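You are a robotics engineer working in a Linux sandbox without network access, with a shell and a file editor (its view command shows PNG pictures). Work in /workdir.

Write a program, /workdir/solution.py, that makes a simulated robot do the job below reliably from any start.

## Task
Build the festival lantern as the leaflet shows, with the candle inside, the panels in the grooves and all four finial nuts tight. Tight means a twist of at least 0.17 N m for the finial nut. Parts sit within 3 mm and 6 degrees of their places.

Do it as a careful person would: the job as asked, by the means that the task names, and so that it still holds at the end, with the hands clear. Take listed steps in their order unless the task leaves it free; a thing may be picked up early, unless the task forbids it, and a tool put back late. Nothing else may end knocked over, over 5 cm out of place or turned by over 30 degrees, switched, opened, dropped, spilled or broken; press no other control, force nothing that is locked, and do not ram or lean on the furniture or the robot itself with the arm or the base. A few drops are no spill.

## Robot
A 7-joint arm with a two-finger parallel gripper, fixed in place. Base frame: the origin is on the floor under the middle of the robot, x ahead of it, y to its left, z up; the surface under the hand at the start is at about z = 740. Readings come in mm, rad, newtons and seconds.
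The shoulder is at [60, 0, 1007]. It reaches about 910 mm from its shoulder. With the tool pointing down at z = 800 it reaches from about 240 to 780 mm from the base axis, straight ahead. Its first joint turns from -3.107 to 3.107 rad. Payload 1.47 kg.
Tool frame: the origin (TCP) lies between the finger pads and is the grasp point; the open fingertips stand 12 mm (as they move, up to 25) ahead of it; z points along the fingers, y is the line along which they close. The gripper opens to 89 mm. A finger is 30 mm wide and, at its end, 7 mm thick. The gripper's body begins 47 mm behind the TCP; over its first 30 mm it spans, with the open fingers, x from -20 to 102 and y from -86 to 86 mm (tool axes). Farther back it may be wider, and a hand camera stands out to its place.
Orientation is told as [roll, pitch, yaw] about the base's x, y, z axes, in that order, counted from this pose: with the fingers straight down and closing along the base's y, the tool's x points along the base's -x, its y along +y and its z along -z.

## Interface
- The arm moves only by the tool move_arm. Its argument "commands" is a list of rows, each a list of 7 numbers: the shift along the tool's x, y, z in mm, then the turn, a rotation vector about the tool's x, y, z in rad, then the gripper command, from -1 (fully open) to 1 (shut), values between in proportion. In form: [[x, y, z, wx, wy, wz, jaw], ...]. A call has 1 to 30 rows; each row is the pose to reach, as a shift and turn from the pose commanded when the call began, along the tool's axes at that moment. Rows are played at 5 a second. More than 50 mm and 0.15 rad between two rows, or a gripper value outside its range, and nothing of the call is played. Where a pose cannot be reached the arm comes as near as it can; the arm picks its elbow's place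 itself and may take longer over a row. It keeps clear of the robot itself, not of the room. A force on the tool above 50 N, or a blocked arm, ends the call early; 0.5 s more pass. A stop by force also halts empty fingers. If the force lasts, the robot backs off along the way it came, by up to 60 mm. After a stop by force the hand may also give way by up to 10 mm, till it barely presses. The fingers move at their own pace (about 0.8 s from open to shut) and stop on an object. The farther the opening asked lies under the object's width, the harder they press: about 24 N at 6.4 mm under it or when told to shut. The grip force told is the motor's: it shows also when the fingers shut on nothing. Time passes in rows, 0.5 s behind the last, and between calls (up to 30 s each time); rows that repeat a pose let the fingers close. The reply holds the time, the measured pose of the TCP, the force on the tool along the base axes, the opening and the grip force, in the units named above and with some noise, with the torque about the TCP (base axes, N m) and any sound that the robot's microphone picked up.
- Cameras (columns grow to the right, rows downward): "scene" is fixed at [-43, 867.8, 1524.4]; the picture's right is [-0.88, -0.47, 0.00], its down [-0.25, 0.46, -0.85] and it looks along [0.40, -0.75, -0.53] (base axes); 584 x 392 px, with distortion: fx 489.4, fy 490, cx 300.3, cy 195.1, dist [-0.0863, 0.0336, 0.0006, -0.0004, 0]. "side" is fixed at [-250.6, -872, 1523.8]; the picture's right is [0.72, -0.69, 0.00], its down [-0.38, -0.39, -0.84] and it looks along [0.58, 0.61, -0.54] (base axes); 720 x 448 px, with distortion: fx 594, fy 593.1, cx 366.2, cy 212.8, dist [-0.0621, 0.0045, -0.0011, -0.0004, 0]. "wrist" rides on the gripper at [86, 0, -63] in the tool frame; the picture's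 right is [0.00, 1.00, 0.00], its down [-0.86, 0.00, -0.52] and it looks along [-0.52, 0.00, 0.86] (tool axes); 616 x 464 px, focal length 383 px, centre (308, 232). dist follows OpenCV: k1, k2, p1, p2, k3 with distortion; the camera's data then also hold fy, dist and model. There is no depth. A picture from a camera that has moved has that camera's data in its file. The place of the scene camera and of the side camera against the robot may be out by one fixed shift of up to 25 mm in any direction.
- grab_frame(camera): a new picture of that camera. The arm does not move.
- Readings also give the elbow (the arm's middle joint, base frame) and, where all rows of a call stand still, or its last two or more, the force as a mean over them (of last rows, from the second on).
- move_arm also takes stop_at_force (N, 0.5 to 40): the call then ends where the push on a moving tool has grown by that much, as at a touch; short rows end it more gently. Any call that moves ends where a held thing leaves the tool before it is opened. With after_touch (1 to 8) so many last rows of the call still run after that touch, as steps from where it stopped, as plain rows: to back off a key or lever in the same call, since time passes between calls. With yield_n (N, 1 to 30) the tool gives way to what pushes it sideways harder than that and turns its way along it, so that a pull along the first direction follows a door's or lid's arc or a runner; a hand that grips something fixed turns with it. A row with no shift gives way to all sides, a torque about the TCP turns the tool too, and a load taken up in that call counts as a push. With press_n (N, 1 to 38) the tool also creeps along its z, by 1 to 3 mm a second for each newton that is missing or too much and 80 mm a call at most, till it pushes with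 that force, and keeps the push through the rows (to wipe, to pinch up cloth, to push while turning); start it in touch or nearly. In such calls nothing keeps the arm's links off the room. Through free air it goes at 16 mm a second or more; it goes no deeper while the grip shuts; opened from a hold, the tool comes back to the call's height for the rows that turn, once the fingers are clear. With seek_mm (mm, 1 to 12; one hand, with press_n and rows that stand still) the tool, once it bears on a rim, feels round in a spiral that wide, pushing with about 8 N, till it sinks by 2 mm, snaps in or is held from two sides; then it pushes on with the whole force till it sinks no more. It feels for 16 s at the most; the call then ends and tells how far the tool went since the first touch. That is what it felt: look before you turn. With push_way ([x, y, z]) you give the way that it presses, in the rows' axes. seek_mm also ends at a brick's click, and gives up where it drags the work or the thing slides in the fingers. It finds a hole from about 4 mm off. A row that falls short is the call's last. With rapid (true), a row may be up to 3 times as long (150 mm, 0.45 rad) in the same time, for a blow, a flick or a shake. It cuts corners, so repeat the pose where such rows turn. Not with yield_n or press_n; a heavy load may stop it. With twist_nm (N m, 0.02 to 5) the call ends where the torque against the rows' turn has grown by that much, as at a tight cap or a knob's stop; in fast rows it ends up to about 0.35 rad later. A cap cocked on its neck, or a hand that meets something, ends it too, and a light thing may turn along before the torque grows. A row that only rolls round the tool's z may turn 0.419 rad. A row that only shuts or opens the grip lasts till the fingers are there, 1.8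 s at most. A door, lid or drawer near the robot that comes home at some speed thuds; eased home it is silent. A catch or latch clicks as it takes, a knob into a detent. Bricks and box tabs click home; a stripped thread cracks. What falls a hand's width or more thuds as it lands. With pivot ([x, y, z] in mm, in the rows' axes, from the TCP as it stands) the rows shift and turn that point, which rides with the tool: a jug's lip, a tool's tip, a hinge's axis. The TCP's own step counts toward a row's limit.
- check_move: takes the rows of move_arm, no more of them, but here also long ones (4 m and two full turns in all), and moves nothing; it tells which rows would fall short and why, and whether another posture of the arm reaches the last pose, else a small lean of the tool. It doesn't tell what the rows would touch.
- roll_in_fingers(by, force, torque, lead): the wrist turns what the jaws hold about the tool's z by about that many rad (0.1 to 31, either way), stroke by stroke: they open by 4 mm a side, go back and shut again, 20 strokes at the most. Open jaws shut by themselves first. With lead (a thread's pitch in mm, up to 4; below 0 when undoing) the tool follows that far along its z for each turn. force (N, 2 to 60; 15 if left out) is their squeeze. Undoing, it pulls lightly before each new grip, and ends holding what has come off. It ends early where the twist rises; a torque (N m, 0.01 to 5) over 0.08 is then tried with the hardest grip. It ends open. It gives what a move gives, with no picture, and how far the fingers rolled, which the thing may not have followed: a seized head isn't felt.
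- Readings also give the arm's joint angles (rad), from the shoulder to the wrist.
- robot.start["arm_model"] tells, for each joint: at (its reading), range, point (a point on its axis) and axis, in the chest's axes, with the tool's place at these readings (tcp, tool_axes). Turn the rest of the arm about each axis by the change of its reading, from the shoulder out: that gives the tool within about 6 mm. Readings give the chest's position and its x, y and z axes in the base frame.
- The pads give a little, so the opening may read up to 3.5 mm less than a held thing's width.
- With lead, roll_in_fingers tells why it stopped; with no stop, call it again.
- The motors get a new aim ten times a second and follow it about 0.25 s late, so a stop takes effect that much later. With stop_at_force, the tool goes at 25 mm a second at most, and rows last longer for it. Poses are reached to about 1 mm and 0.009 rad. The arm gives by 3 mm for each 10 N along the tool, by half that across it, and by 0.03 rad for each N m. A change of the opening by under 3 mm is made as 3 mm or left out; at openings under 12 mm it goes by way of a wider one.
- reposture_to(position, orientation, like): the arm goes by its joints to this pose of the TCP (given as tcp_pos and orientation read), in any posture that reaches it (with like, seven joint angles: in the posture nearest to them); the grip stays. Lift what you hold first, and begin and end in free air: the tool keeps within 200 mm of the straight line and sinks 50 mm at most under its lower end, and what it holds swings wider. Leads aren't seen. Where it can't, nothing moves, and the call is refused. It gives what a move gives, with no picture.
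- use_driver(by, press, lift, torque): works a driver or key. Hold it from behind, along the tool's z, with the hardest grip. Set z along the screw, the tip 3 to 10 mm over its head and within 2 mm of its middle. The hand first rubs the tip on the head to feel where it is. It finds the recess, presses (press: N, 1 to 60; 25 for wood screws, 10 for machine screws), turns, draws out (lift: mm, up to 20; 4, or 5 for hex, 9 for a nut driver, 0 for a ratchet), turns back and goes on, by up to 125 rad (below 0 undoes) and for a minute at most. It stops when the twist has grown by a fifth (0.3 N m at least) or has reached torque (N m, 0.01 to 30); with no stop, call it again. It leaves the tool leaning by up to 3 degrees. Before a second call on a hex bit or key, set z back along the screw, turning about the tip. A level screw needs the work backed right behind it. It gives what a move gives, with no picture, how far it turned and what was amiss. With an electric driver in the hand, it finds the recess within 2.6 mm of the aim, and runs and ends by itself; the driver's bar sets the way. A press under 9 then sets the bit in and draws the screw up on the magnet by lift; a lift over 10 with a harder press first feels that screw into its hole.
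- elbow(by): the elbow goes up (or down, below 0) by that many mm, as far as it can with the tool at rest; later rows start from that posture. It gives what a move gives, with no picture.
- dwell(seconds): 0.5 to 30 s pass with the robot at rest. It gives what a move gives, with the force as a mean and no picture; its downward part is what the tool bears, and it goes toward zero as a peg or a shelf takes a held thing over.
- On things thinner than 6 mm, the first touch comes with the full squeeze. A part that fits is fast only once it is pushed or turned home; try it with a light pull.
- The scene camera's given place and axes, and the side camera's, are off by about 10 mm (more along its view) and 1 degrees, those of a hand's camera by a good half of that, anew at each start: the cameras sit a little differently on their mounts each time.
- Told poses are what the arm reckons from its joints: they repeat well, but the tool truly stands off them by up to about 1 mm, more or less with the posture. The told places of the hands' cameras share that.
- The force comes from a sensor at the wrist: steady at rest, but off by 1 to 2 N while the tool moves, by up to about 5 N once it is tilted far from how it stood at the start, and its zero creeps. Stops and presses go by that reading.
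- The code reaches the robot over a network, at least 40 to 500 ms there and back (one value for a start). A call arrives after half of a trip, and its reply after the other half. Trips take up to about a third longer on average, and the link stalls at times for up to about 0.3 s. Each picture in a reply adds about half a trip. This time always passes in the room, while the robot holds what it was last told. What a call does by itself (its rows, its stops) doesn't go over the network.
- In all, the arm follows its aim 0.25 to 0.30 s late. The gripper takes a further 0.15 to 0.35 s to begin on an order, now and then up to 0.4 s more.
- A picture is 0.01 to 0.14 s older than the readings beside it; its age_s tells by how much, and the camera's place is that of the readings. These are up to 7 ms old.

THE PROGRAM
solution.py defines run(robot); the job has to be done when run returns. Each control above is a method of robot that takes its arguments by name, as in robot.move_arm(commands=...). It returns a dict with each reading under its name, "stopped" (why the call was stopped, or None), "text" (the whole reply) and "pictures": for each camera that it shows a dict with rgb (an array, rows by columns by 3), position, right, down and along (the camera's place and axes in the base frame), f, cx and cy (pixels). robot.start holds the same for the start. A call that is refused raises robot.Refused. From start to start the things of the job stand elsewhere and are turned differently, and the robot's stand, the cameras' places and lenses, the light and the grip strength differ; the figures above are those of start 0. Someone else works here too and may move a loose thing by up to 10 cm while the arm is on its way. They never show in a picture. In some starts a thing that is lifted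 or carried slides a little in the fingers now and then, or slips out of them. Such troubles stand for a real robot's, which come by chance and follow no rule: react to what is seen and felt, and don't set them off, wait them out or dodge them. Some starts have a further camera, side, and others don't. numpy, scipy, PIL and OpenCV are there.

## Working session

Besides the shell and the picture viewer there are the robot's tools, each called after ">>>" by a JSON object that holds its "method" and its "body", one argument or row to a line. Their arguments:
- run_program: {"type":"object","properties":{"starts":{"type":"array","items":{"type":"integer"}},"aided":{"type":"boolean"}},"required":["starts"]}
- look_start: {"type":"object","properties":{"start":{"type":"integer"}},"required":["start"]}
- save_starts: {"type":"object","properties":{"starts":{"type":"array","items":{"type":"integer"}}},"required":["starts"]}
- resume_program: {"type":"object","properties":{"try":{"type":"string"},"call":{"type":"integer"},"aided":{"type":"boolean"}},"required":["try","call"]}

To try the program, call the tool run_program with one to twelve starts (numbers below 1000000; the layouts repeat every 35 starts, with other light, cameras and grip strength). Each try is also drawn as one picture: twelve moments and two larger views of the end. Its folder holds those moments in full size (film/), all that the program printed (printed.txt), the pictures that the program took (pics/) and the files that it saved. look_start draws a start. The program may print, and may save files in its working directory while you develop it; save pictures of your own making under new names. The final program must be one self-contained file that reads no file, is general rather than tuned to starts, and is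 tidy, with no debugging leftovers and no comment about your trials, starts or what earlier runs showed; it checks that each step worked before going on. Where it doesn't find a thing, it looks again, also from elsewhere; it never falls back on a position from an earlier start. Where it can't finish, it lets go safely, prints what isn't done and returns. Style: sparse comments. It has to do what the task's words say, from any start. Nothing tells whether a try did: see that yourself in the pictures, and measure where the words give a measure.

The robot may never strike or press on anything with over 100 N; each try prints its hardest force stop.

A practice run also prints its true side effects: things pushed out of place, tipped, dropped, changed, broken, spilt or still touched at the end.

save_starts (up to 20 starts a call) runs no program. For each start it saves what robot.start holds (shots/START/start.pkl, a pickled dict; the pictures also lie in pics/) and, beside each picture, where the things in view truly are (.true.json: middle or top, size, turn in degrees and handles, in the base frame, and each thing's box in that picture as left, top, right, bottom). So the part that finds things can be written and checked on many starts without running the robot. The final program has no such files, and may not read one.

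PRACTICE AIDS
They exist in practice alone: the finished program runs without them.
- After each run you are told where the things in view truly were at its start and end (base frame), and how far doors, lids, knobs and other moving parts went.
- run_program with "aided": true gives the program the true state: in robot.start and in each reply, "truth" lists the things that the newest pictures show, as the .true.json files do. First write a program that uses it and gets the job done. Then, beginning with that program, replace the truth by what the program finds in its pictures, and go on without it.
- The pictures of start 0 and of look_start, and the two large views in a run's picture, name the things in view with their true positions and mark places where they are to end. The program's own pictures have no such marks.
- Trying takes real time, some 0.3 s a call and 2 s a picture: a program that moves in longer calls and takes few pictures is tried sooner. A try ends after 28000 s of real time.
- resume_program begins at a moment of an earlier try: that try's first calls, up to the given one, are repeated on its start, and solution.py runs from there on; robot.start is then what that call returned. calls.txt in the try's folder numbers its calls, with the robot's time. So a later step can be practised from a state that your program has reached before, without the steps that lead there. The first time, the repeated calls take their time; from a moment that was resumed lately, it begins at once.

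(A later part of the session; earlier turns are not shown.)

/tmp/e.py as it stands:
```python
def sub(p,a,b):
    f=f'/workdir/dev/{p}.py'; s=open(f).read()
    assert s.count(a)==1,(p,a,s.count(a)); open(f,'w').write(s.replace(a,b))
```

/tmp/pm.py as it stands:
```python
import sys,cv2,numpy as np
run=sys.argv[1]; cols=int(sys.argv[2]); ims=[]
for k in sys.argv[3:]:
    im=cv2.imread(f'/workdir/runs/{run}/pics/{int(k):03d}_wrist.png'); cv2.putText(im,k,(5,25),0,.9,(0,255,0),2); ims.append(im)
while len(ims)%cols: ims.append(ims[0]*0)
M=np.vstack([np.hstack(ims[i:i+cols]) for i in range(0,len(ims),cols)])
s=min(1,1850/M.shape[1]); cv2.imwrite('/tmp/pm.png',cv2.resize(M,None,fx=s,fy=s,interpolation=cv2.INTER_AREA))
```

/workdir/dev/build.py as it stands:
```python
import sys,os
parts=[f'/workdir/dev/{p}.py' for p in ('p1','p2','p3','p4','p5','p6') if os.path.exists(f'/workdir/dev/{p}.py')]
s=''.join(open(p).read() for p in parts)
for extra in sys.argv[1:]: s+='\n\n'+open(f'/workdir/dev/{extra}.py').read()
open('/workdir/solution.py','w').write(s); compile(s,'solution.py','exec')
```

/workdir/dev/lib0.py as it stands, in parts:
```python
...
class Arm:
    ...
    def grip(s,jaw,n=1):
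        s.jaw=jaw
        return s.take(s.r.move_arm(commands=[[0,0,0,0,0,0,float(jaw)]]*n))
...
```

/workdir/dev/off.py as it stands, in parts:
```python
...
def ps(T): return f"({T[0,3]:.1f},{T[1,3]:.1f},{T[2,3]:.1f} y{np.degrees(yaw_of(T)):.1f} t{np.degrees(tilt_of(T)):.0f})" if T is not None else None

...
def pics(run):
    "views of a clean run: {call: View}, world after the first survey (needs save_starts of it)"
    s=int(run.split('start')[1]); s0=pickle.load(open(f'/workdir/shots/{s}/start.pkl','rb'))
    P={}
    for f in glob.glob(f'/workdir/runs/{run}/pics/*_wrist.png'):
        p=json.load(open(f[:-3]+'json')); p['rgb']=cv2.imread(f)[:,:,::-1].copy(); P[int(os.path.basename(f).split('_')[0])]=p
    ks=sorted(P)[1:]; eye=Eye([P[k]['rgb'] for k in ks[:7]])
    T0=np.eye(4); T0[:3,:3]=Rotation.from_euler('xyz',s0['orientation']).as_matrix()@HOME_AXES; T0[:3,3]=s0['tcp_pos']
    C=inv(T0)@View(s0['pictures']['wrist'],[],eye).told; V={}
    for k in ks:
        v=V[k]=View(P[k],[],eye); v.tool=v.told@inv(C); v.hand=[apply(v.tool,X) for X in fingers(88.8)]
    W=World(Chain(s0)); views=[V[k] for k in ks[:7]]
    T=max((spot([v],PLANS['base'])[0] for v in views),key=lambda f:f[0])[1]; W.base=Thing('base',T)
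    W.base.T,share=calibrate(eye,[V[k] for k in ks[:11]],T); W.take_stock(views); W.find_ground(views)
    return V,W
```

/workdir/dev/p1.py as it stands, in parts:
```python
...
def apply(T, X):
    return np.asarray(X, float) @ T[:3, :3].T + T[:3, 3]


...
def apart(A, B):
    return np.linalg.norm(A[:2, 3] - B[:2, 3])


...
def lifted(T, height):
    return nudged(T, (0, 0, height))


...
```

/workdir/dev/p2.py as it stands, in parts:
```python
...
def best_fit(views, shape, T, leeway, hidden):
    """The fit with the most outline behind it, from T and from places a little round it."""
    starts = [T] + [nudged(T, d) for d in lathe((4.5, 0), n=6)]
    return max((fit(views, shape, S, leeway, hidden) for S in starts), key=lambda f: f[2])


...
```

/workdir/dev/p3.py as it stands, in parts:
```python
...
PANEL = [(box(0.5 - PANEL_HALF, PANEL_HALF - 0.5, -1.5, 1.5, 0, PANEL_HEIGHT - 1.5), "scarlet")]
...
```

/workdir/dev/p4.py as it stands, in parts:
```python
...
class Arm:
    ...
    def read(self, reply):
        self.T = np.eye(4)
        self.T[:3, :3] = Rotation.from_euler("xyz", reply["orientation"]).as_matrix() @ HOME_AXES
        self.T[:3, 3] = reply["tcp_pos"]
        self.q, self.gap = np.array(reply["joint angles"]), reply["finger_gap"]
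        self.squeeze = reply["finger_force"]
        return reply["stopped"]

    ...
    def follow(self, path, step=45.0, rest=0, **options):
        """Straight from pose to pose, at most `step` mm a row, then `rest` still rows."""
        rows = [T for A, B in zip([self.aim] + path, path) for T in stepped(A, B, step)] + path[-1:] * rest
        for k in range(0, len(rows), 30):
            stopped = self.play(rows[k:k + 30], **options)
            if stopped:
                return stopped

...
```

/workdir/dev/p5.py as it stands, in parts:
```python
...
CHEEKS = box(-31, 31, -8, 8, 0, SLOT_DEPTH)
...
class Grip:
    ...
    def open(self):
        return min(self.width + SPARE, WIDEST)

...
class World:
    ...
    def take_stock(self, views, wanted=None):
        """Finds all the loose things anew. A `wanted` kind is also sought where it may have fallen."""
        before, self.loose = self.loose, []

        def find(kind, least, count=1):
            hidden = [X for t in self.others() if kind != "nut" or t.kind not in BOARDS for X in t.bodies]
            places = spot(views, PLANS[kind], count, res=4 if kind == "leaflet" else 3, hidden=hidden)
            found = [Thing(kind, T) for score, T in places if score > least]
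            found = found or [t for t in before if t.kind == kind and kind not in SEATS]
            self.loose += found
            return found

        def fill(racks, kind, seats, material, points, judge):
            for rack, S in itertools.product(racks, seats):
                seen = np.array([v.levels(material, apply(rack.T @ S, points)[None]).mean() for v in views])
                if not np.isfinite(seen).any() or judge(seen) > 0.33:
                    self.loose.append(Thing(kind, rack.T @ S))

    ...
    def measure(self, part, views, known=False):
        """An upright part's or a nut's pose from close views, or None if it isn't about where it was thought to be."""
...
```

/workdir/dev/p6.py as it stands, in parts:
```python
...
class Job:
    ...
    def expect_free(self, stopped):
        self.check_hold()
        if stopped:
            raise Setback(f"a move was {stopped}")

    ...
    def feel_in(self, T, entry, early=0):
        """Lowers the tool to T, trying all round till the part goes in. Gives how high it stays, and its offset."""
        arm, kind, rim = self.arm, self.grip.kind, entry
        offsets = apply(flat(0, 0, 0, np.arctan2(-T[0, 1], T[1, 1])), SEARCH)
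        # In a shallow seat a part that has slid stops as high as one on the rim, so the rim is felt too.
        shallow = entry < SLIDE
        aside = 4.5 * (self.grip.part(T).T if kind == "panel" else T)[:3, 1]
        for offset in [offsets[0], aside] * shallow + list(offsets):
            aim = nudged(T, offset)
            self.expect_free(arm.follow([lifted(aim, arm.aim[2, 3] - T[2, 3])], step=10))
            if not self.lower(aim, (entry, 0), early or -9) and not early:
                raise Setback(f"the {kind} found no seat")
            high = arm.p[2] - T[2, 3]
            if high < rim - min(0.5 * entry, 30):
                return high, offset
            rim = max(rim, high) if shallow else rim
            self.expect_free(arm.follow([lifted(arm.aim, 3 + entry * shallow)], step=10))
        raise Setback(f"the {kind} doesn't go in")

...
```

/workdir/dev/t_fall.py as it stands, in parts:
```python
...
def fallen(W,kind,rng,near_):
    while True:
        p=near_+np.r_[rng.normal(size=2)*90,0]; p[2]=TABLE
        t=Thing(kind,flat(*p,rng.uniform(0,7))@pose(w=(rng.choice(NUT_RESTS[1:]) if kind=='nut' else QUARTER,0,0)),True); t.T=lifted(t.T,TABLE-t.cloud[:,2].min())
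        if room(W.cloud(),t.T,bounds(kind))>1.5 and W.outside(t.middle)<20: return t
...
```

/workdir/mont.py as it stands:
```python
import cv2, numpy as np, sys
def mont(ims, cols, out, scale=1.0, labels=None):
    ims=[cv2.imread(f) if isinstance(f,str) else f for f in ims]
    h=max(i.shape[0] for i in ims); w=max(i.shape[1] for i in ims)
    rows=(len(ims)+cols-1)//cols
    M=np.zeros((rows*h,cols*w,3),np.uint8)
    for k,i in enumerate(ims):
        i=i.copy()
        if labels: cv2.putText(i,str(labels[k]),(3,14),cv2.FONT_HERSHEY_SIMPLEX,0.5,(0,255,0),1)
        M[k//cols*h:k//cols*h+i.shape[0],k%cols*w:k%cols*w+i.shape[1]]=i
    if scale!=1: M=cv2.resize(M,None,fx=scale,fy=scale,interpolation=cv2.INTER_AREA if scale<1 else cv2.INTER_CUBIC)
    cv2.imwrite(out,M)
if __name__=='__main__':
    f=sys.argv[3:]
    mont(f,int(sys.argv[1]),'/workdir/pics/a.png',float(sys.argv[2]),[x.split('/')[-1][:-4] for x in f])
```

```bash
cd /workdir && cut -c1-150 runs/060_start1077/log.txt | sed 's/TRUE//g; s/\.0//g'
```

```text
[1012s c426]   lantern 1 (355.1,375.8,740 y40.5 t0) d1.3 share 0.69/150
[1017s c428]   lower True high 10.9 [424.3 366.7 914.3] [-0.6 -0.8  0.9] gap 23.1
[1017s c430]    d 5.3 [424.2 366.8 927.2] [  0.1  -0.1 -12.9]  [356, 377, 810] y-140 t0  [424, 371, 906] y-111 t1
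[1023s c433]   lower True high 10.8 [424.2 375.7 914.2] [-0.4 -0.5  0.8] gap 23.1
[1023s c435]    d -5.3 [424.3 376.1 924.6] [ -0.1  -0.4 -10.4]  [356, 377, 810] y-140 t0  [424, 375, 893] y-111 t0
[1029s c438]   lower True high 10.8 [423.5 364.6 914.2] [-0.6 -0.9  1. ] gap 23.1
[1029s c440]    d 6 [423.3 363.9 924.4] [  0.2   0.7 -10.2]  [356, 377, 810] y-140 t0  [424, 364, 893] y-111 t0
[1035s c443]   lower True high 10.6 [423.5 376.5 914. ] [-0.6 -0.8  1. ] gap 23.1
[1035s c445]    d -6 [423.6 376.7 924.6] [ -0.1  -0.2 -10.6]  [356, 377, 810] y-140 t0  [424, 376, 893] y-110 t0
[1041s c448]   lower True high 10.6 [423.6 363.9 914. ] [-0.6 -0.8  0.5] gap 23.1
[1041s c450]    d 6.7 [422.9 364.  924.6] [  0.7  -0.1 -10.6]  [356, 377, 810] y-140 t0  [424, 363, 893] y-110 t0
[1047s c453]   lower True high 10.5 [423.5 377.3 913.9] [-0.9 -0.8  0.8] gap 23.1
[1047s c455]    d -6.7 [423.1 377.4 923.8] [ 0.4 -0.1 -9.9]  [356, 377, 810] y-140 t0  [423, 377, 893] y-110 t1
[1053s c458]   lower True high 10.6 [424.6 366.  914. ] [-0.7 -1.   0.8] gap 23.1
[1053s c460]    d 4.6 [424.  365.3 923.6] [ 0.6  0.7 -9.6]  [356, 377, 810] y-140 t0  [424, 366, 893] y-111 t0
[1059s c463]   lower True high 10.5 [424.3 374.8 913.9] [-0.7 -1.   1.1] gap 23.1
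[1059s c465]    d -4.6 [424.4 375.3 924. ] [ -0.1  -0.5 -10.1]  [356, 377, 810] y-140 t0  [424, 375, 893] y-111 t0
[1064s c468]   lower True high 10.4 [424.2 366.5 913.8] [-0.7 -0.9  0.8] gap 23.1
[1064s c470]    d 4 [424.2 366.6 924.5] [  0.   -0.1 -10.7]  [356, 377, 810] y-140 t0  [424, 366, 893] y-111 t0
[1070s c473]   lower True high 10.5 [424.7 374.6 913.9] [-0.7 -0.9  0.9] gap 23.1
[1070s c475]    d -4 [424.7 374.5 923.8] [ 0.   0.1 -9.9]  [356, 377, 810] y-140 t0  [425, 374, 893] y-111 t0
[1076s c478]   lower True high 10.2 [423.5 363.5 913.6] [-0.6 -1.   0.9] gap 23.1
[1076s c480]    d 7.4 [422.9 363.  924.4] [  0.6   0.5 -10.8]  [356, 377, 810] y-140 t0  [423, 363, 893] y-111 t1
[1082s c483]   lower True high 10.4 [424.  378.  913.8] [-0.4 -0.9  0.7] gap 23.1
[1082s c485]    d -7.4 [423.5 377.6 923.5] [ 0.5  0.4 -9.7]  [356, 377, 810] y-140 t0  [424, 377, 893] y-111 t0
[1088s c488]   lower True high 10.4 [423.4 367.4 913.8] [-0.5 -1.   0.9] gap 23.1
[1088s c490]    d 3.4 [423.  366.9 924. ] [  0.4   0.5 -10.2]  [356, 377, 810] y-140 t0  [423, 367, 893] y-111 t0
[1093s c493]   lower True high 9.4 [423.5 373.3 912.8] [ 0.2 -2.2  0.9] gap 23.1
[1093s c495]    d -3.4 [423.2 373.8 923.6] [  0.3  -0.5 -10.8]  [356, 377, 810] y-140 t0  [423, 367, 893] y-111 t0
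[1099s c498]   lower True high 10.2 [423.  368.3 913.6] [-0.7 -0.9  0.7] gap 23.1
[1099s c500]    d 2.8 [422.6 368.1 923.1] [ 0.4  0.2 -9.5]  [356, 377, 810] y-140 t0  [423, 368, 893] y-111 t0
[1105s c503]   lower True high 9 [423.6 372.7 912.4] [-0.4 -1.3  0.6] gap 23.1
[1105s c505]    d -2.8 [423.2 373.5 923.4] [  0.4  -0.8 -11. ]  [356, 377, 810] y-140 t0  [423, 368, 893] y-111 t0
[1118s c509]   lower True high 2.8 [409.5 571.3 772.5] [-0.7 -0.4  0.9] gap 23.1
[1120s c511] set down (410,570,740 y58.4 t0)
```

```bash
cd /workdir && cat /tmp/e.py
ls runs/054_start1044/pics | grep png | sed 's/_wrist.png//' | tr '\n' ' ' | cut -c1-500
```

```text
def sub(p,a,b):
    f=f'/workdir/dev/{p}.py'; s=open(f).read()
    assert s.count(a)==1,(p,a,s.count(a)); open(f,'w').write(s.replace(a,b))
000_scene.png 000_side.png 000 005 008 012 016 019 023 026 030 033 037 040 044 047 051 060 071 075 079 088 099 103 107 117 128 131 135 147 150 153 156 160 163 166 170 173 176 179 183 186 189 192 197 214 217 222 229 240 243 247 255 265 268 272 281 290 293 298 306 316 319 323 328 331 334 337 340 343 346 349 353 356 359 362 365 370 378 388 391 395 404 413 416 419 422 427 434 454 457 460 469 505 509 513 524 527 530 533 536 539 542 546 549 552 555 558 561 565 573 607 611 616 624 660 663 666 669 672 6
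```

```bash
cd /workdir && python3 /tmp/pm.py 054_start1044 3 316 319 323 362 365 370 && cat > /tmp/a.py <<'E'
import sys; sys.path.insert(0,'/workdir/dev')
from off import *
V,W=pics('054_start1044')
print([(t.kind,ps(t.T)) for t in W.loose if 'panel' in t.kind])
for ks in ((316,319,323),(362,365,370)):
    p=min((t for t in W.loose if t.kind=='panel'),key=lambda t:apart(t.T,V[ks[2]].tool)); 
    W.loose=[t for t in W.loose if t.kind not in('post','candle') and (t.kind!='panel' or t is p)]
    T=W.measure(p,[V[k] for k in ks[:2]]); print(ps(T)); p.T=T if T is not None else p.T
    print(ps(W.measure(p,[V[ks[2]]],known=True)), ps(V[ks[2]].tool))
    print([ (ps(r[0]),r[1:]) for r in [best_fit([V[ks[2]]],PANEL,p.T,(30, 30, 2, 0.02, 0.02, 0.1),[apply(p.T,CHEEKS)])]])
E
python3 /tmp/a.py
```

```text
[('panel rack', '(581.0,138.0,740.0 y137.7 t0)'), ('panel', '(631.5,193.5,752.0 y137.7 t0)'), ('panel', '(597.8,156.5,752.0 y137.7 t0)'), ('panel', '(564.2,119.5,752.0 y137.7 t0)'), ('panel', '(530.5,82.5,752.0 y137.7 t0)')]
(596.4,153.0,752.0 y136.5 t0)
(601.5,147.6,752.0 y137.2 t0) (596.3,152.8,910.1 y-43.6 t180)
[('(596.7,154.0,752.1 y137.1 t2)', (np.float64(0.875), 70))]
(596.2,153.4,752.0 y136.4 t0)
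(596.2,152.9,752.0 y137.5 t0) (595.9,153.5,910.6 y-43.4 t180)
[('(596.9,153.6,752.5 y137.4 t1)', (np.float64(0.8734177215189873), 69))]
```

View /tmp/pm.png

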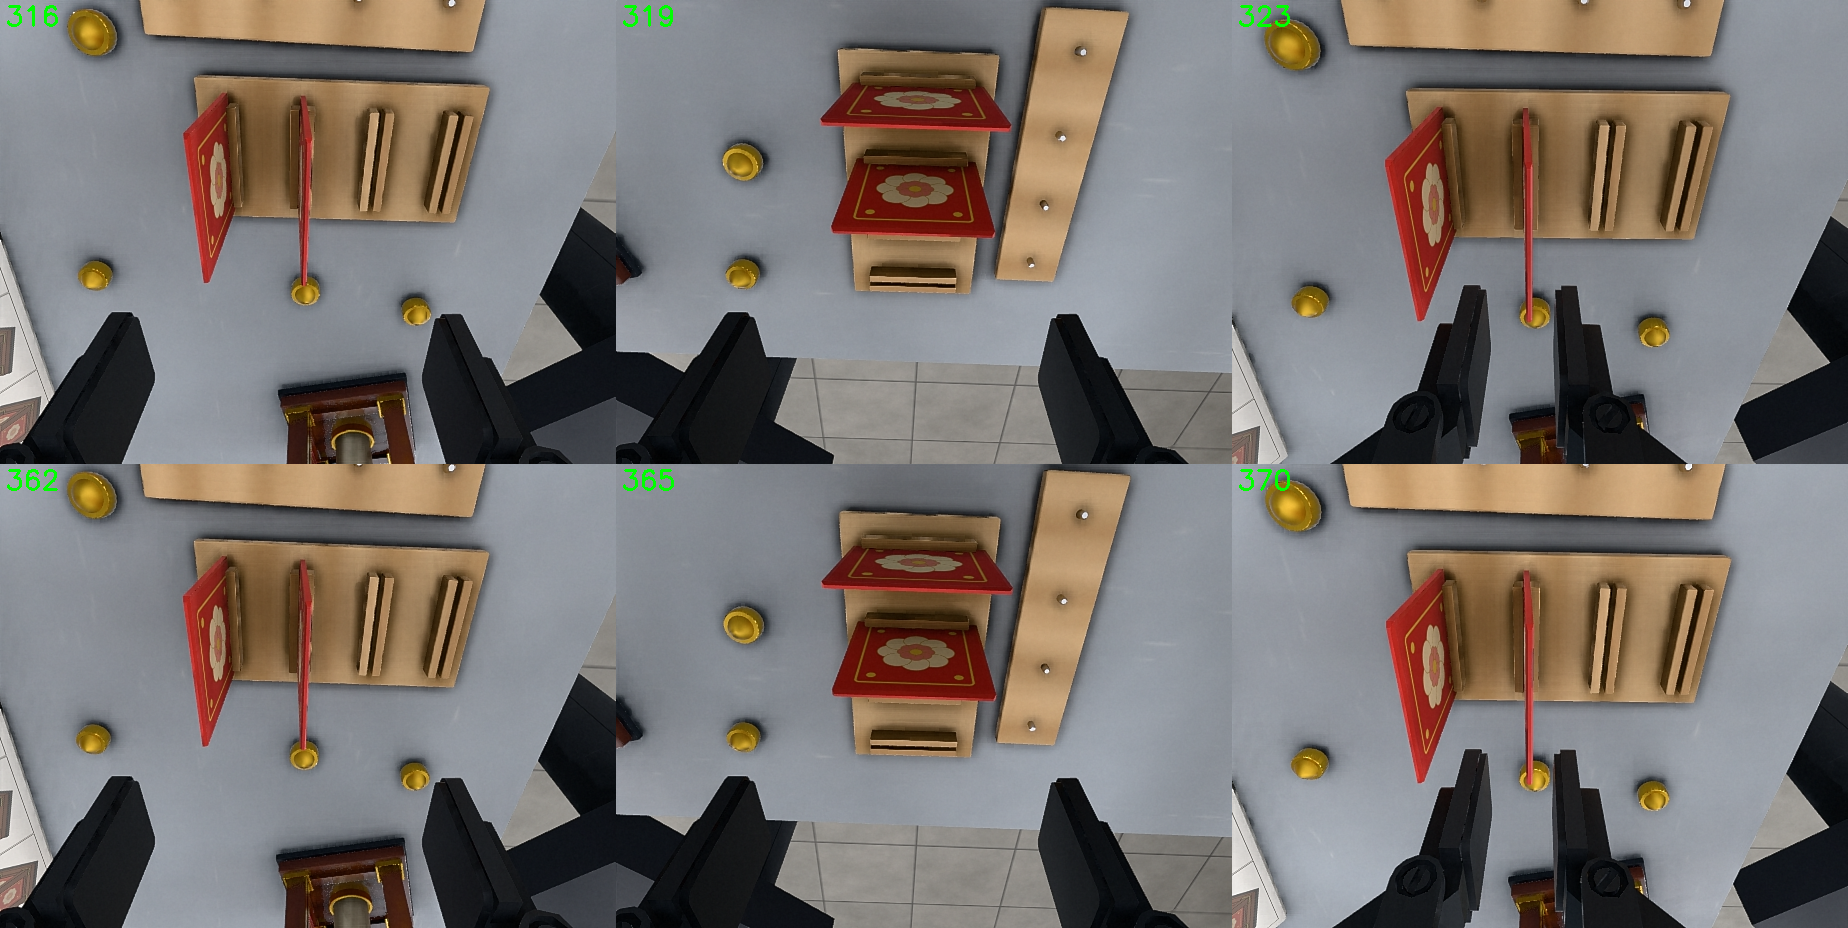

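```bash
cd /workdir && cat > /tmp/a.py <<'E'
exec(open('/tmp/e.py').read())
sub('p5','''if not np.isfinite(seen).any() or judge(seen) > 0.33:''','''if not wanted or not np.isfinite(seen).any() or judge(seen) > 0.33:''')
sub('p5','''        """Finds all the loose things anew. A `wanted` kind is also sought where it may have fallen."""
''','''        """Finds all the loose things anew. A `wanted` kind is also sought where it may have fallen.

        Before anything is wanted the racks count as full, since a panel seen edge on is easily missed.
        """
''')
sub('p6','''arm, kind, rim = self.arm, self.grip.kind, entry''','''arm, kind, rim, start = self.arm, self.grip.kind, entry, self.arm.aim[2, 3]''')
sub('p6','''aside = 4.5 *''','''aside = 6 *''')
sub('p6','''            self.expect_free(arm.follow([lifted(arm.aim, 3 + entry * shallow)], step=10))
''','''            rise = np.clip(start - arm.aim[2, 3], 3, entry + 10) if shallow else 3
            self.expect_free(arm.follow([lifted(arm.aim, rise)], step=10))
''')
E
python3 /tmp/a.py; python3 dev/build.py dbg x15
```

```text
(no output)
```

>>> {"method": "resume_program", "body": {
  "try": "054_start1077",
  "call": 424,
  "aided": true
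}}

```text
start 1077: the program ran to its end; ended at 1062 s after 32 calls; force stops 0; side effects: none; picture: runs/061_start1077/film.png
truly, at the start (base frame, mm): lantern base middle [356.0, 376.0, 810.0], turned -140.0 degrees; electric candle middle [257.0, 745.0, 774.0], turned 40.0 degrees; lantern roof middle [445.0, 638.0, 767.0], turned -131.0 degrees; grooved post middle [270.0, 611.0, 802.0], turned -61.0 degrees; grooved post middle [304.0, 550.0, 802.0], turned 29.0 degrees; grooved post middle [209.0, 577.0, 802.0], turned 119.0 degrees; grooved post middle [243.0, 516.0, 802.0], turned -151.0 degrees; lantern panel middle [559.0, 209.0, 799.0], turned -44.0 degrees; lantern panel middle [594.0, 244.0, 799.0], turned -44.0 degrees; lantern panel middle [629.0, 280.0, 799.0], turned -44.0 degrees; lantern panel middle [664.0, 316.0, 799.0], turned -44.0 degrees; finial nut middle [537.0, 325.0, 752.0], turned -103.0 degrees; finial nut middle [475.0, 293.0, 752.0], turned -30.0 degrees; finial nut middle [460.0, 436.0, 752.0], turned -62.0 degrees; finial nut middle [573.0, 458.0, 752.0], turned 2.0 degrees; panel holder middle [612.0, 263.0, 753.0], turned -44.0 degrees
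truly, at the end (base frame, mm): lantern base middle [356.0, 376.0, 810.0], turned -140.0 degrees; lantern roof middle [356.0, 376.0, 889.0], turned -141.0 degrees; grooved post middle [288.0, 382.0, 812.0], turned -51.0 degrees; grooved post middle [350.0, 308.0, 812.0], turned 39.0 degrees; grooved post middle [424.0, 370.0, 812.0], turned 130.0 degrees; grooved post middle [363.0, 444.0, 812.0], turned -140.0 degrees; lantern panel middle [394.0, 407.0, 814.0], turned 129.0 degrees; lantern panel middle [319.0, 345.0, 814.0], turned 130.0 degrees; lantern panel middle [326.0, 413.0, 814.0], turned 39.0 degrees; lantern panel middle [387.0, 338.0, 814.0], turned 39.0 degrees; finial nut middle [564.0, 390.0, 752.0], turned -105.0 degrees; finial nut middle [363.0, 444.0, 880.0], turned 102.0 degrees; finial nut middle [424.0, 369.0, 886.0], turned -110.0 degrees; finial nut middle [573.0, 458.0, 752.0], turned 2.0 degrees; panel holder middle [611.0, 262.0, 753.0], turned -44.0 degrees; post holder middle [257.0, 563.0, 755.0], turned -61.0 degrees
END {'candle': 1, 'post': 4, 'panel': 4, 'roof': 1, 'nut': 2} tight 1 1062s real 75s cpu 2
```

```bash
cd /workdir && cut -c1-150 runs/061_start1077/log.txt | sed 's/TRUE//g; s/\.0//g'
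```

```text
[1012s c426]   lantern 1 (355.1,375.9,740 y40.5 t0) d1.2 share 0.70/153
[1018s c428]   lower True high 3.9 [424.3 371.7 907.3] [-0.5 -0.3  0.6] gap 23.1
[1018s c429]       2  [424, 371, 906] y-111 t1  [356, 377, 810] y-140 t0  [356, 377, 889] y-140 t0 torque [04, -
[1023s c432]   lower True high 13 [424.3 365.2 916.4] [-0.3 -0.5 -0.1] gap 23.1
[1023s c433]       3  [424, 371, 906] y-111 t1  [356, 376, 810] y-140 t0  [357, 376, 889] y-141 t0 torque [06, -
[1029s c436]   lower True high 11.3 [424.7 371.4 914.7] [-0.4 -0.8 -0.2] gap 23.1
[1029s c437]       4  [424, 365, 893] y-110 t0  [356, 376, 810] y-140 t0  [357, 376, 889] y-141 t0 torque [06, -
[1034s c440]   lower True high 11.4 [424.3 371.  914.8] [-0.2 -1.3  0.5] gap 23.1
[1034s c441]       5  [424, 365, 893] y-110 t0  [356, 376, 810] y-140 t0  [357, 376, 889] y-141 t0 torque [06, -
[1041s c444]   lower True high 5.3 [423.5 370.2 908.7] [ 0.4 -0.5  1.1] gap 23.1
[1041s c445]       6  [424, 371, 892] y-110 t3  [356, 376, 810] y-140 t0  [357, 376, 889] y-141 t0 torque [08, -
[1041s c445] in 5.3 offset [-0.7 -1.1  0. ] bias [0. 0. 0.]
[1055s c451]   lower True high -0.2 [423.5 370.4 921.7] [-0.9 -0.5  1.1] gap 0
[1055s c452]       7  [424, 371, 891] y-110 t3  [356, 376, 810] y-140 t0  [357, 376, 889] y-141 t0 torque [05, -
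[1058s c454] excess -0.2
```

```bash
cd /workdir && cat > /tmp/a.py <<'E'
exec(open('/tmp/e.py').read())
sub('p6','''arm, kind, rim, start = self.arm, self.grip.kind, entry, self.arm.aim[2, 3]''','''arm, kind, rim = self.arm, self.grip.kind, entry''')
sub('p6','''so the rim is felt too.''','''so the rim is felt first.''')
sub('p6','''[offsets[0], aside] * shallow''','''[aside] * shallow''')
sub('p6','''            rise = np.clip(start - arm.aim[2, 3], 3, entry + 10) if shallow else 3
            self.expect_free(arm.follow([lifted(arm.aim, rise)], step=10))
''','''            self.expect_free(arm.follow([lifted(arm.aim, 3)]))
''')
E
python3 /tmp/a.py; grep -n -A20 "def feel_in" dev/p6.py; python3 dev/build.py dbg x15
```

```text
278:    def feel_in(self, T, entry, early=0):
279-        """Lowers the tool to T, trying all round till the part goes in. Gives how high it stays, and its offset."""
280-        arm, kind, rim = self.arm, self.grip.kind, entry
281-        offsets = apply(flat(0, 0, 0, np.arctan2(-T[0, 1], T[1, 1])), SEARCH)
282-        # In a shallow seat a part that has slid stops as high as one on the rim, so the rim is felt first.
283-        shallow = entry < SLIDE
284-        aside = 6 * (self.grip.part(T).T if kind == "panel" else T)[:3, 1]
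285-        for offset in [aside] * shallow + list(offsets):
286-            aim = nudged(T, offset)
287-            self.expect_free(arm.follow([lifted(aim, arm.aim[2, 3] - T[2, 3])], step=10))
288-            if not self.lower(aim, (entry, 0), early or -9) and not early:
289-                raise Setback(f"the {kind} found no seat")
290-            high = arm.p[2] - T[2, 3]
291-            if high < rim - min(0.5 * entry, 30):
292-                return high, offset
293-            rim = max(rim, high) if shallow else rim
294-            self.expect_free(arm.follow([lifted(arm.aim, 3)]))
295-        raise Setback(f"the {kind} doesn't go in")
296-
297-    def upright_at(self, point, gap):
298-        """An upright tool pose at a point of the lantern, turned as the hand is if that is there already."""
```

>>> {"method": "resume_program", "body": {
  "try": "054_start1077",
  "call": 424,
  "aided": true
}}

```text
start 1077: the program ran to its end; ended at 1041 s after 20 calls; force stops 0; side effects: none; picture: runs/062_start1077/film.png
truly, at the start (base frame, mm): lantern base middle [356.0, 376.0, 810.0], turned -140.0 degrees; electric candle middle [257.0, 745.0, 774.0], turned 40.0 degrees; lantern roof middle [445.0, 638.0, 767.0], turned -131.0 degrees; grooved post middle [270.0, 611.0, 802.0], turned -61.0 degrees; grooved post middle [304.0, 550.0, 802.0], turned 29.0 degrees; grooved post middle [209.0, 577.0, 802.0], turned 119.0 degrees; grooved post middle [243.0, 516.0, 802.0], turned -151.0 degrees; lantern panel middle [559.0, 209.0, 799.0], turned -44.0 degrees; lantern panel middle [594.0, 244.0, 799.0], turned -44.0 degrees; lantern panel middle [629.0, 280.0, 799.0], turned -44.0 degrees; lantern panel middle [664.0, 316.0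, 799.0], turned -44.0 degrees; finial nut middle [537.0, 325.0, 752.0], turned -103.0 degrees; finial nut middle [475.0, 293.0, 752.0], turned -30.0 degrees; finial nut middle [460.0, 436.0, 752.0], turned -62.0 degrees; finial nut middle [573.0, 458.0, 752.0], turned 2.0 degrees; panel holder middle [612.0, 263.0, 753.0], turned -44.0 degrees
truly, at the end (base frame, mm): lantern base middle [357.0, 377.0, 810.0], turned -140.0 degrees; lantern roof middle [357.0, 376.0, 889.0], turned -141.0 degrees; grooved post middle [289.0, 383.0, 812.0], turned -51.0 degrees; grooved post middle [350.0, 309.0, 812.0], turned 40.0 degrees; grooved post middle [425.0, 370.0, 812.0], turned 130.0 degrees; grooved post middle [363.0, 444.0, 812.0], turned -140.0 degrees; lantern panel middle [394.0, 407.0, 814.0], turned 129.0 degrees; lantern panel middle [320.0, 345.0, 814.0], turned 130.0 degrees; lantern panel middle [326.0, 413.0, 814.0], turned 40.0 degrees; lantern panel middle [387.0, 339.0, 814.0], turned 40.0 degrees; finial nut middle [564.0, 390.0, 752.0], turned -105.0 degrees; finial nut middle [363.0, 444.0, 880.0], turned 102.0 degrees; finial nut middle [424.0, 370.0, 886.0], turned -111.0 degrees; finial nut middle [573.0, 458.0, 752.0], turned 2.0 degrees; panel holder middle [611.0, 262.0, 753.0], turned -44.0 degrees; post holder middle [257.0, 563.0, 755.0], turned -61.0 degrees
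END {'candle': 1, 'post': 4, 'panel': 4, 'roof': 1, 'nut': 2} tight 1 1041s real 40s cpu 2
```

```bash
cd /workdir && cut -c1-150 $(ls -d runs/*_start1077 | tail -1)/log.txt | sed 's/TRUE//g; s/\.0//g'
```

```text
[1012s c426]   lantern 1 (355.1,375.9,740 y40.5 t0) d1.2 share 0.70/153
[1017s c428]   lower True high 11 [424.2 365.9 914.4] [-0.7 -0.8  1. ] gap 23.1
[1017s c429]       2  [424, 371, 906] y-111 t1  [356, 377, 810] y-140 t0  [356, 377, 889] y-140 t0 torque [06, -
[1022s c432]   lower True high 3.8 [424.5 370.8 907.2] [-0.7  0.2  1.2] gap 23.1
[1022s c433]       3  [424, 371, 906] y-111 t1  [357, 377, 810] y-140 t0  [357, 376, 889] y-141 t0 torque [0.17, -
[1022s c433] in 3.8 offset [0. 0. 0.] bias [0. 0. 0.]
[1034s c439]   lower True high -0.3 [424.  371.1 921.6] [-0.7 -0.6  0.7] gap 0
[1034s c440]       4  [424, 366, 893] y-111 t1  [357, 377, 810] y-140 t0  [357, 376, 889] y-141 t0 torque [04, -
[1037s c442] excess -0.3
```

```bash
cd /workdir && python3 dev/build.py dbg c1; cat dev/c1.py
```

```text
CAP=3000; MISS=5; NOSCREW=True
```

>>> {"method": "run_program", "body": {
  "starts": [78,79,80,81,82,83,84,85],
  "aided": true
}}

```text
start 78: the program ran to its end; ended at 743 s after 393 calls; force stops 0; side effects: none; picture: runs/063_start78/film.png
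truly, at the start (base frame, mm): lantern base middle [375.0, -33.0, 810.0], turned -126.0 degrees; electric candle middle [375.0, -250.0, 774.0], turned 47.0 degrees; lantern roof middle [588.0, -55.0, 767.0], turned 145.0 degrees; grooved post middle [448.0, 245.0, 802.0], turned -88.0 degrees; grooved post middle [451.0, 175.0, 802.0], turned 2.0 degrees; grooved post middle [378.0, 242.0, 802.0], turned 92.0 degrees; grooved post middle [381.0, 172.0, 802.0], turned -178.0 degrees; lantern panel middle [448.0, -236.0, 799.0], turned -99.0 degrees; lantern panel middle [497.0, -244.0, 799.0], turned -99.0 degrees; lantern panel middle [547.0, -252.0, 799.0], turned -99.0 degrees; lantern panel middle [596.0, -260.0, 799.0], turned -99.0 degrees; finial nut middle [607.0, -495.0, 752.0], turned 73.0 degrees; finial nut middle [659.0, -402.0, 752.0], turned 103.0 degrees; finial nut middle [667.0, -256.0, 752.0], turned -116.0 degrees; finial nut middle [603.0, -401.0, 752.0], turned -134.0 degrees; finial holder middle [480.0, -410.0, 750.0], turned -90.0 degrees
truly, at the end (base frame, mm): lantern base middle [374.0, -34.0, 810.0], turned -126.0 degrees; electric candle middle [374.0, -34.0, 796.0], turned 162.0 degrees; lantern roof middle [375.0, -33.0, 889.0], turned 144.0 degrees; grooved post middle [364.0, 33.0, 812.0], turned -126.0 degrees; grooved post middle [307.0, -44.0, 812.0], turned -37.0 degrees; grooved post middle [384.0, -101.0, 812.0], turned 55.0 degrees; grooved post middle [441.0, -24.0, 812.0], turned 145.0 degrees; lantern panel middle [413.0, -63.0, 814.0], turned 53.0 degrees; lantern panel middle [403.0, 4.0, 814.0], turned -36.0 degrees; lantern panel middle [335.0, -6.0, 814.0], turned 53.0 degrees; lantern panel middle [346.0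, -73.0, 814.0], turned -37.0 degrees; finial nut middle [364.0, 33.0, 886.0], turned 172.0 degrees; finial nut middle [384.0, -101.0, 886.0], turned 98.0 degrees; finial nut middle [441.0, -24.0, 886.0], turned -92.0 degrees; finial nut middle [307.0, -44.0, 886.0], turned -141.0 degrees; post holder middle [414.0, 208.0, 755.0], turned -88.0 degrees
END {'candle': 1, 'post': 4, 'panel': 4, 'roof': 1, 'nut': 4} tight 4 743s real 854s cpu 45

start 79: the program ran to its end; ended at 929 s after 442 calls; force stops 0; side effects: none; picture: runs/063_start79/film.png
truly, at the start (base frame, mm): lantern base middle [550.0, 464.0, 810.0], turned -72.0 degrees; electric candle middle [357.0, 364.0, 774.0], turned 21.0 degrees; lantern roof middle [402.0, 643.0, 767.0], turned -172.0 degrees; grooved post middle [256.0, 562.0, 802.0], turned -70.0 degrees; grooved post middle [280.0, 496.0, 802.0], turned 20.0 degrees; grooved post middle [190.0, 538.0, 802.0], turned 110.0 degrees; grooved post middle [214.0, 472.0, 802.0], turned -160.0 degrees; lantern panel middle [599.0, 282.0, 799.0], turned -55.0 degrees; lantern panel middle [640.0, 311.0, 799.0], turned -55.0 degrees; lantern panel middle [680.0, 340.0, 799.0], turned -55.0 degrees; lantern panel middle [721.0, 369.0, 799.0], turned -55.0 degrees; finial nut middle [462.0, 277.0, 752.0], turned 56.0 degrees; finial nut middle [569.0, 97.0, 752.0], turned -35.0 degrees; finial nut middle [743.0, 180.0, 752.0], turned 165.0 degrees; finial nut middle [793.0, 270.0, 752.0], turned -26.0 degrees; post holder middle [235.0, 517.0, 755.0], turned -70.0 degrees
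truly, at the end (base frame, mm): lantern base middle [489.0, 415.0, 810.0], turned -72.0 degrees; electric candle middle [490.0, 415.0, 796.0], turned -37.0 degrees; lantern roof middle [489.0, 416.0, 889.0], turned -162.0 degrees; grooved post middle [429.0, 447.0, 812.0], turned -73.0 degrees; grooved post middle [521.0, 476.0, 812.0], turned -162.0 degrees; grooved post middle [458.0, 355.0, 812.0], turned 18.0 degrees; grooved post middle [550.0, 385.0, 812.0], turned 108.0 degrees; lantern panel middle [535.0, 431.0, 814.0], turned 108.0 degrees; lantern panel middle [475.0, 461.0, 814.0], turned 18.0 degrees; lantern panel middle [444.0, 401.0, 814.0], turned 108.0 degrees; lantern panel middle [505.0, 370.0, 814.0], turned 18.0 degrees; finial nut middle [550.0, 384.0, 886.0], turned 88.0 degrees; finial nut middle [521.0, 476.0, 886.0], turned 1.0 degrees; finial nut middle [458.0, 355.0, 886.0], turned -26.0 degrees; finial nut middle [429.0, 446.0, 886.0], turned 53.0 degrees; post holder middle [235.0, 517.0, 755.0], turned -70.0 degrees
END {'candle': 1, 'post': 4, 'panel': 4, 'roof': 1, 'nut': 4} tight 4 928s real 986s cpu 46

start 80: the program ran to its end; ended at 865 s after 433 calls; force stops 0; side effects: none; picture: runs/063_start80/film.png
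truly, at the start (base frame, mm): lantern base middle [445.0, 329.0, 810.0], turned 131.0 degrees; electric candle middle [228.0, 625.0, 774.0], turned 131.0 degrees; lantern roof middle [350.0, 503.0, 767.0], turned -56.0 degrees; grooved post middle [214.0, 410.0, 802.0], turned -28.0 degrees; grooved post middle [276.0, 377.0, 802.0], turned 62.0 degrees; grooved post middle [181.0, 349.0, 802.0], turned 152.0 degrees; grooved post middle [243.0, 315.0, 802.0], turned -118.0 degrees; lantern panel middle [528.0, 128.0, 799.0], turned -29.0 degrees; lantern panel middle [552.0, 172.0, 799.0], turned -29.0 degrees; lantern panel middle [577.0, 216.0, 799.0], turned -29.0 degrees; lantern panel middle [601.0, 259.0, 799.0], turned -29.0 degrees; finial nut middle [665.0, -75.0, 752.0], turned -137.0 degrees; finial nut middle [523.0, 4.0, 752.0], turned -56.0 degrees; finial nut middle [690.0, 335.0, 752.0], turned -120.0 degrees; finial nut middle [648.0, 66.0, 752.0], turned 130.0 degrees; panel holder middle [565.0, 195.0, 753.0], turned -29.0 degrees
truly, at the end (base frame, mm): lantern base middle [445.0, 328.0, 810.0], turned 131.0 degrees; electric candle middle [445.0, 328.0, 796.0], turned 98.0 degrees; lantern roof middle [444.0, 328.0, 890.0], turned -49.0 degrees; grooved post middle [377.0, 333.0, 812.0], turned -49.0 degrees; grooved post middle [440.0, 261.0, 812.0], turned 40.0 degrees; grooved post middle [513.0, 324.0, 812.0], turned 131.0 degrees; grooved post middle [450.0, 396.0, 812.0], turned -139.0 degrees; lantern panel middle [481.0, 360.0, 814.0], turned -49.0 degrees; lantern panel middle [409.0, 298.0, 814.0], turned -49.0 degrees; lantern panel middle [477.0, 292.0, 814.0], turned 41.0 degrees; lantern panel middle [414.0, 365.0,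 814.0], turned 41.0 degrees; finial nut middle [377.0, 333.0, 886.0], turned -80.0 degrees; finial nut middle [513.0, 324.0, 886.0], turned 14.0 degrees; finial nut middle [440.0, 261.0, 886.0], turned -63.0 degrees; finial nut middle [450.0, 396.0, 886.0], turned -130.0 degrees; panel holder middle [564.0, 193.0, 753.0], turned -29.0 degrees
Setback: the nut has moved
END {'candle': 1, 'post': 4, 'panel': 4, 'roof': 1, 'nut': 4} tight 4 865s real 923s cpu 51

start 81: the program ran to its end; ended at 881 s after 415 calls; force stops 0; side effects: none; picture: runs/063_start81/film.png
truly, at the start (base frame, mm): lantern base middle [514.0, 444.0, 810.0], turned 12.0 degrees; electric candle middle [372.0, 353.0, 774.0], turned -35.0 degrees; lantern roof middle [383.0, 661.0, 767.0], turned -127.0 degrees; grooved post middle [172.0, 506.0, 802.0], turned -34.0 degrees; grooved post middle [231.0, 467.0, 802.0], turned 56.0 degrees; grooved post middle [134.0, 448.0, 802.0], turned 146.0 degrees; grooved post middle [192.0, 409.0, 802.0], turned -124.0 degrees; lantern panel middle [586.0, 238.0, 799.0], turned -51.0 degrees; lantern panel middle [624.0, 270.0, 799.0], turned -51.0 degrees; lantern panel middle [663.0, 302.0, 799.0], turned -51.0 degrees; lantern panel middle [702.0, 333.0, 799.0], turned -51.0 degrees; finial nut middle [424.0, 130.0, 752.0], turned -179.0 degrees; finial nut middle [474.0, 282.0, 752.0], turned 67.0 degrees; finial nut middle [709.0, 181.0, 764.0], turned 131.0 degrees; finial nut middle [751.0, 253.0, 752.0], turned -35.0 degrees; post holder middle [182.0, 457.0, 755.0], turned -34.0 degrees
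truly, at the end (base frame, mm): lantern base middle [491.0, 420.0, 810.0], turned 12.0 degrees; electric candle middle [491.0, 420.0, 796.0], turned -97.0 degrees; lantern roof middle [491.0, 421.0, 889.0], turned -168.0 degrees; grooved post middle [433.0, 456.0, 812.0], turned -77.0 degrees; grooved post middle [454.0, 363.0, 812.0], turned 11.0 degrees; grooved post middle [548.0, 383.0, 812.0], turned 105.0 degrees; grooved post middle [527.0, 477.0, 812.0], turned -168.0 degrees; lantern panel middle [537.0, 431.0, 814.0], turned 102.0 degrees; lantern panel middle [480.0, 467.0, 814.0], turned 13.0 degrees; lantern panel middle [444.0, 410.0, 814.0], turned 103.0 degrees; lantern panel middle [501.0, 373.0, 814.0], turned 12.0 degrees; finial nut middle [454.0, 363.0, 886.0], turned -152.0 degrees; finial nut middle [548.0, 383.0, 886.0], turned 76.0 degrees; finial nut middle [527.0, 477.0, 886.0], turned 156.0 degrees; finial nut middle [434.0, 456.0, 886.0], turned -99.0 degrees; post holder middle [182.0, 457.0, 755.0], turned -34.0 degrees
END {'candle': 1, 'post': 4, 'panel': 4, 'roof': 1, 'nut': 4} tight 4 881s real 942s cpu 45

start 82: the program ran to its end; ended at 810 s after 389 calls; force stops 0; side effects: none; picture: runs/063_start82/film.png
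truly, at the start (base frame, mm): lantern base middle [358.0, 347.0, 810.0], turned 26.0 degrees; electric candle middle [69.0, 619.0, 774.0], turned -142.0 degrees; lantern roof middle [248.0, 646.0, 767.0], turned 162.0 degrees; grooved post middle [94.0, 534.0, 802.0], turned -39.0 degrees; grooved post middle [148.0, 490.0, 802.0], turned 51.0 degrees; grooved post middle [50.0, 479.0, 802.0], turned 141.0 degrees; grooved post middle [105.0, 436.0, 802.0], turned -129.0 degrees; lantern panel middle [531.0, 158.0, 799.0], turned -39.0 degrees; lantern panel middle [562.0, 197.0, 799.0], turned -39.0 degrees; lantern panel middle [594.0, 235.0, 799.0], turned -39.0 degrees; lantern panel middle [626.0, 274.0, 799.0], turned -39.0 degrees; finial nut middle [448.0, 156.0, 752.0], turned 146.0 degrees; finial nut middle [629.0, 351.0, 752.0], turned -113.0 degrees; finial nut middle [457.0, 69.0, 752.0], turned -121.0 degrees; finial nut middle [639.0, 110.0, 764.0], turned 116.0 degrees; panel holder middle [579.0, 217.0, 753.0], turned -39.0 degrees
truly, at the end (base frame, mm): lantern base middle [358.0, 347.0, 810.0], turned 26.0 degrees; electric candle middle [358.0, 347.0, 796.0], turned 154.0 degrees; lantern roof middle [358.0, 348.0, 889.0], turned 116.0 degrees; grooved post middle [294.0, 369.0, 812.0], turned -63.0 degrees; grooved post middle [336.0, 283.0, 812.0], turned 25.0 degrees; grooved post middle [423.0, 325.0, 812.0], turned 116.0 degrees; grooved post middle [380.0, 411.0, 812.0], turned -154.0 degrees; lantern panel middle [401.0, 368.0, 814.0], turned 116.0 degrees; lantern panel middle [315.0, 326.0, 814.0], turned 116.0 degrees; lantern panel middle [337.0, 391.0, 814.0], turned 26.0 degrees; lantern panel middle [380.0, 304.0, 814.0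], turned 26.0 degrees; finial nut middle [336.0, 283.0, 886.0], turned 174.0 degrees; finial nut middle [294.0, 369.0, 886.0], turned -128.0 degrees; finial nut middle [380.0, 411.0, 886.0], turned -79.0 degrees; finial nut middle [422.0, 325.0, 886.0], turned 115.0 degrees; post holder middle [99.0, 485.0, 755.0], turned -39.0 degrees
END {'candle': 1, 'post': 4, 'panel': 4, 'roof': 1, 'nut': 4} tight 4 810s real 884s cpu 45

start 83: the program ran to its end; ended at 800 s after 438 calls; force stops 0; side effects: none; picture: runs/063_start83/film.png
truly, at the start (base frame, mm): lantern base middle [437.0, 280.0, 810.0], turned 93.0 degrees; electric candle middle [606.0, 379.0, 774.0], turned -100.0 degrees; lantern roof middle [505.0, 629.0, 767.0], turned 37.0 degrees; grooved post middle [259.0, 486.0, 802.0], turned -29.0 degrees; grooved post middle [320.0, 452.0, 802.0], turned 61.0 degrees; grooved post middle [225.0, 425.0, 802.0], turned 151.0 degrees; grooved post middle [286.0, 391.0, 802.0], turned -119.0 degrees; lantern panel middle [628.0, 210.0, 799.0], turned -39.0 degrees; lantern panel middle [659.0, 249.0, 799.0], turned -39.0 degrees; lantern panel middle [691.0, 288.0, 799.0], turned -39.0 degrees; lantern panel middle [722.0, 327.0, 799.0], turned -39.0 degrees; finial nut middle [861.0, 50.0, 752.0], turned 67.0 degrees; finial nut middle [733.0, 84.0, 752.0], turned 33.0 degrees; finial nut middle [773.0, 123.0, 752.0], turned 61.0 degrees; finial nut middle [526.0, 126.0, 752.0], turned -63.0 degrees; panel holder middle [676.0, 269.0, 753.0], turned -39.0 degrees
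truly, at the end (base frame, mm): lantern base middle [436.0, 280.0, 810.0], turned 93.0 degrees; electric candle middle [437.0, 281.0, 796.0], turned -114.0 degrees; lantern roof middle [436.0, 281.0, 889.0], turned 3.0 degrees; grooved post middle [386.0, 326.0, 812.0], turned -87.0 degrees; grooved post middle [391.0, 230.0, 812.0], turned 3.0 degrees; grooved post middle [487.0, 235.0, 812.0], turned 93.0 degrees; grooved post middle [482.0, 331.0, 812.0], turned -175.0 degrees; lantern panel middle [485.0, 283.0, 814.0], turned 93.0 degrees; lantern panel middle [434.0, 328.0, 814.0], turned 3.0 degrees; lantern panel middle [389.0, 278.0, 814.0], turned 93.0 degrees; lantern panel middle [439.0, 233.0, 814.0], turned 3.0 degrees; finial nut middle [386.0, 326.0, 886.0], turned 110.0 degrees; finial nut middle [482.0, 331.0, 886.0], turned 110.0 degrees; finial nut middle [487.0, 235.0, 886.0], turned 124.0 degrees; finial nut middle [391.0, 230.0, 886.0], turned -44.0 degrees; post holder middle [273.0, 438.0, 755.0], turned -30.0 degrees
END {'candle': 1, 'post': 4, 'panel': 4, 'roof': 1, 'nut': 4} tight 4 800s real 906s cpu 48

start 84: the program ran to its end; ended at 830 s after 394 calls; force stops 0; side effects: none; picture: runs/063_start84/film.png
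truly, at the start (base frame, mm): lantern base middle [484.0, 375.0, 810.0], turned -121.0 degrees; electric candle middle [534.0, 228.0, 774.0], turned -143.0 degrees; lantern roof middle [434.0, 717.0, 767.0], turned -145.0 degrees; grooved post middle [214.0, 625.0, 802.0], turned -27.0 degrees; grooved post middle [277.0, 593.0, 802.0], turned 63.0 degrees; grooved post middle [183.0, 562.0, 802.0], turned 153.0 degrees; grooved post middle [246.0, 531.0, 802.0], turned -117.0 degrees; lantern panel middle [631.0, 200.0, 799.0], turned -46.0 degrees; lantern panel middle [667.0, 235.0, 799.0], turned -46.0 degrees; lantern panel middle [703.0, 270.0, 799.0], turned -46.0 degrees; lantern panel middle [739.0, 305.0, 799.0], turned -46.0 degrees; finial nut middle [474.0, 154.0, 752.0], turned -41.0 degrees; finial nut middle [769.0, 89.0, 752.0], turned -153.0 degrees; finial nut middle [530.0, 118.0, 752.0], turned -4.0 degrees; finial nut middle [686.0, 76.0, 764.0], turned -147.0 degrees; finial holder middle [728.0, 158.0, 750.0], turned -42.0 degrees
truly, at the end (base frame, mm): lantern base middle [484.0, 375.0, 810.0], turned -121.0 degrees; electric candle middle [484.0, 376.0, 796.0], turned -129.0 degrees; lantern roof middle [485.0, 376.0, 889.0], turned -121.0 degrees; grooved post middle [418.0, 359.0, 812.0], turned -29.0 degrees; grooved post middle [501.0, 310.0, 812.0], turned 60.0 degrees; grooved post middle [550.0, 393.0, 812.0], turned 149.0 degrees; grooved post middle [467.0, 442.0, 812.0], turned -121.0 degrees; lantern panel middle [509.0, 417.0, 814.0], turned -31.0 degrees; lantern panel middle [460.0, 334.0, 814.0], turned -30.0 degrees; lantern panel middle [525.0, 351.0, 814.0], turned 59.0 degrees; lantern panel middle [443.0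, 401.0, 814.0], turned -121.0 degrees; finial nut middle [418.0, 359.0, 886.0], turned -12.0 degrees; finial nut middle [467.0, 441.0, 886.0], turned -81.0 degrees; finial nut middle [550.0, 392.0, 886.0], turned 27.0 degrees; finial nut middle [501.0, 310.0, 886.0], turned -13.0 degrees; leaflet middle [719.0, 538.0, 873.0], turned -40.0 degrees
END {'candle': 1, 'post': 4, 'panel': 4, 'roof': 1, 'nut': 4} tight 4 830s real 908s cpu 46

start 85: the program ran to its end; ended at 749 s after 391 calls; force stops 0; side effects: none; picture: runs/063_start85/film.png
truly, at the start (base frame, mm): lantern base middle [467.0, 316.0, 810.0], turned -94.0 degrees; electric candle middle [555.0, 488.0, 774.0], turned -155.0 degrees; lantern roof middle [431.0, 649.0, 767.0], turned -43.0 degrees; grooved post middle [266.0, 600.0, 802.0], turned -50.0 degrees; grooved post middle [311.0, 546.0, 802.0], turned 40.0 degrees; grooved post middle [213.0, 555.0, 802.0], turned 130.0 degrees; grooved post middle [257.0, 501.0, 802.0], turned -140.0 degrees; lantern panel middle [604.0, 169.0, 799.0], turned -43.0 degrees; lantern panel middle [638.0, 206.0, 799.0], turned -43.0 degrees; lantern panel middle [672.0, 243.0, 799.0], turned -43.0 degrees; lantern panel middle [706.0, 279.0, 799.0], turned -43.0 degrees; finial nut middle [810.0, 116.0, 752.0], turned 151.0 degrees; finial nut middle [715.0, 52.0, 752.0], turned 106.0 degrees; finial nut middle [817.0, 321.0, 752.0], turned -100.0 degrees; finial nut middle [605.0, 79.0, 752.0], turned -50.0 degrees; post holder middle [262.0, 551.0, 755.0], turned -50.0 degrees
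truly, at the end (base frame, mm): lantern base middle [467.0, 316.0, 810.0], turned -94.0 degrees; electric candle middle [467.0, 315.0, 796.0], turned 156.0 degrees; lantern roof middle [467.0, 315.0, 889.0], turned -94.0 degrees; grooved post middle [423.0, 367.0, 812.0], turned -94.0 degrees; grooved post middle [416.0, 271.0, 812.0], turned -4.0 degrees; grooved post middle [518.0, 360.0, 812.0], turned 178.0 degrees; grooved post middle [512.0, 264.0, 812.0], turned 87.0 degrees; lantern panel middle [515.0, 312.0, 814.0], turned 86.0 degrees; lantern panel middle [471.0, 363.0, 814.0], turned -4.0 degrees; lantern panel middle [419.0, 319.0, 814.0], turned 86.0 degrees; lantern panel middle [464.0, 267.0, 814.0], turned -4.0 degrees; finial nut middle [512.0, 265.0, 886.0], turned -138.0 degrees; finial nut middle [416.0, 271.0, 886.0], turned 177.0 degrees; finial nut middle [422.0, 367.0, 886.0], turned -105.0 degrees; finial nut middle [518.0, 360.0, 886.0], turned -25.0 degrees; post holder middle [262.0, 550.0, 755.0], turned -50.0 degrees
END {'candle': 1, 'post': 4, 'panel': 4, 'roof': 1, 'nut': 4} tight 4 748s real 820s cpu 42
```

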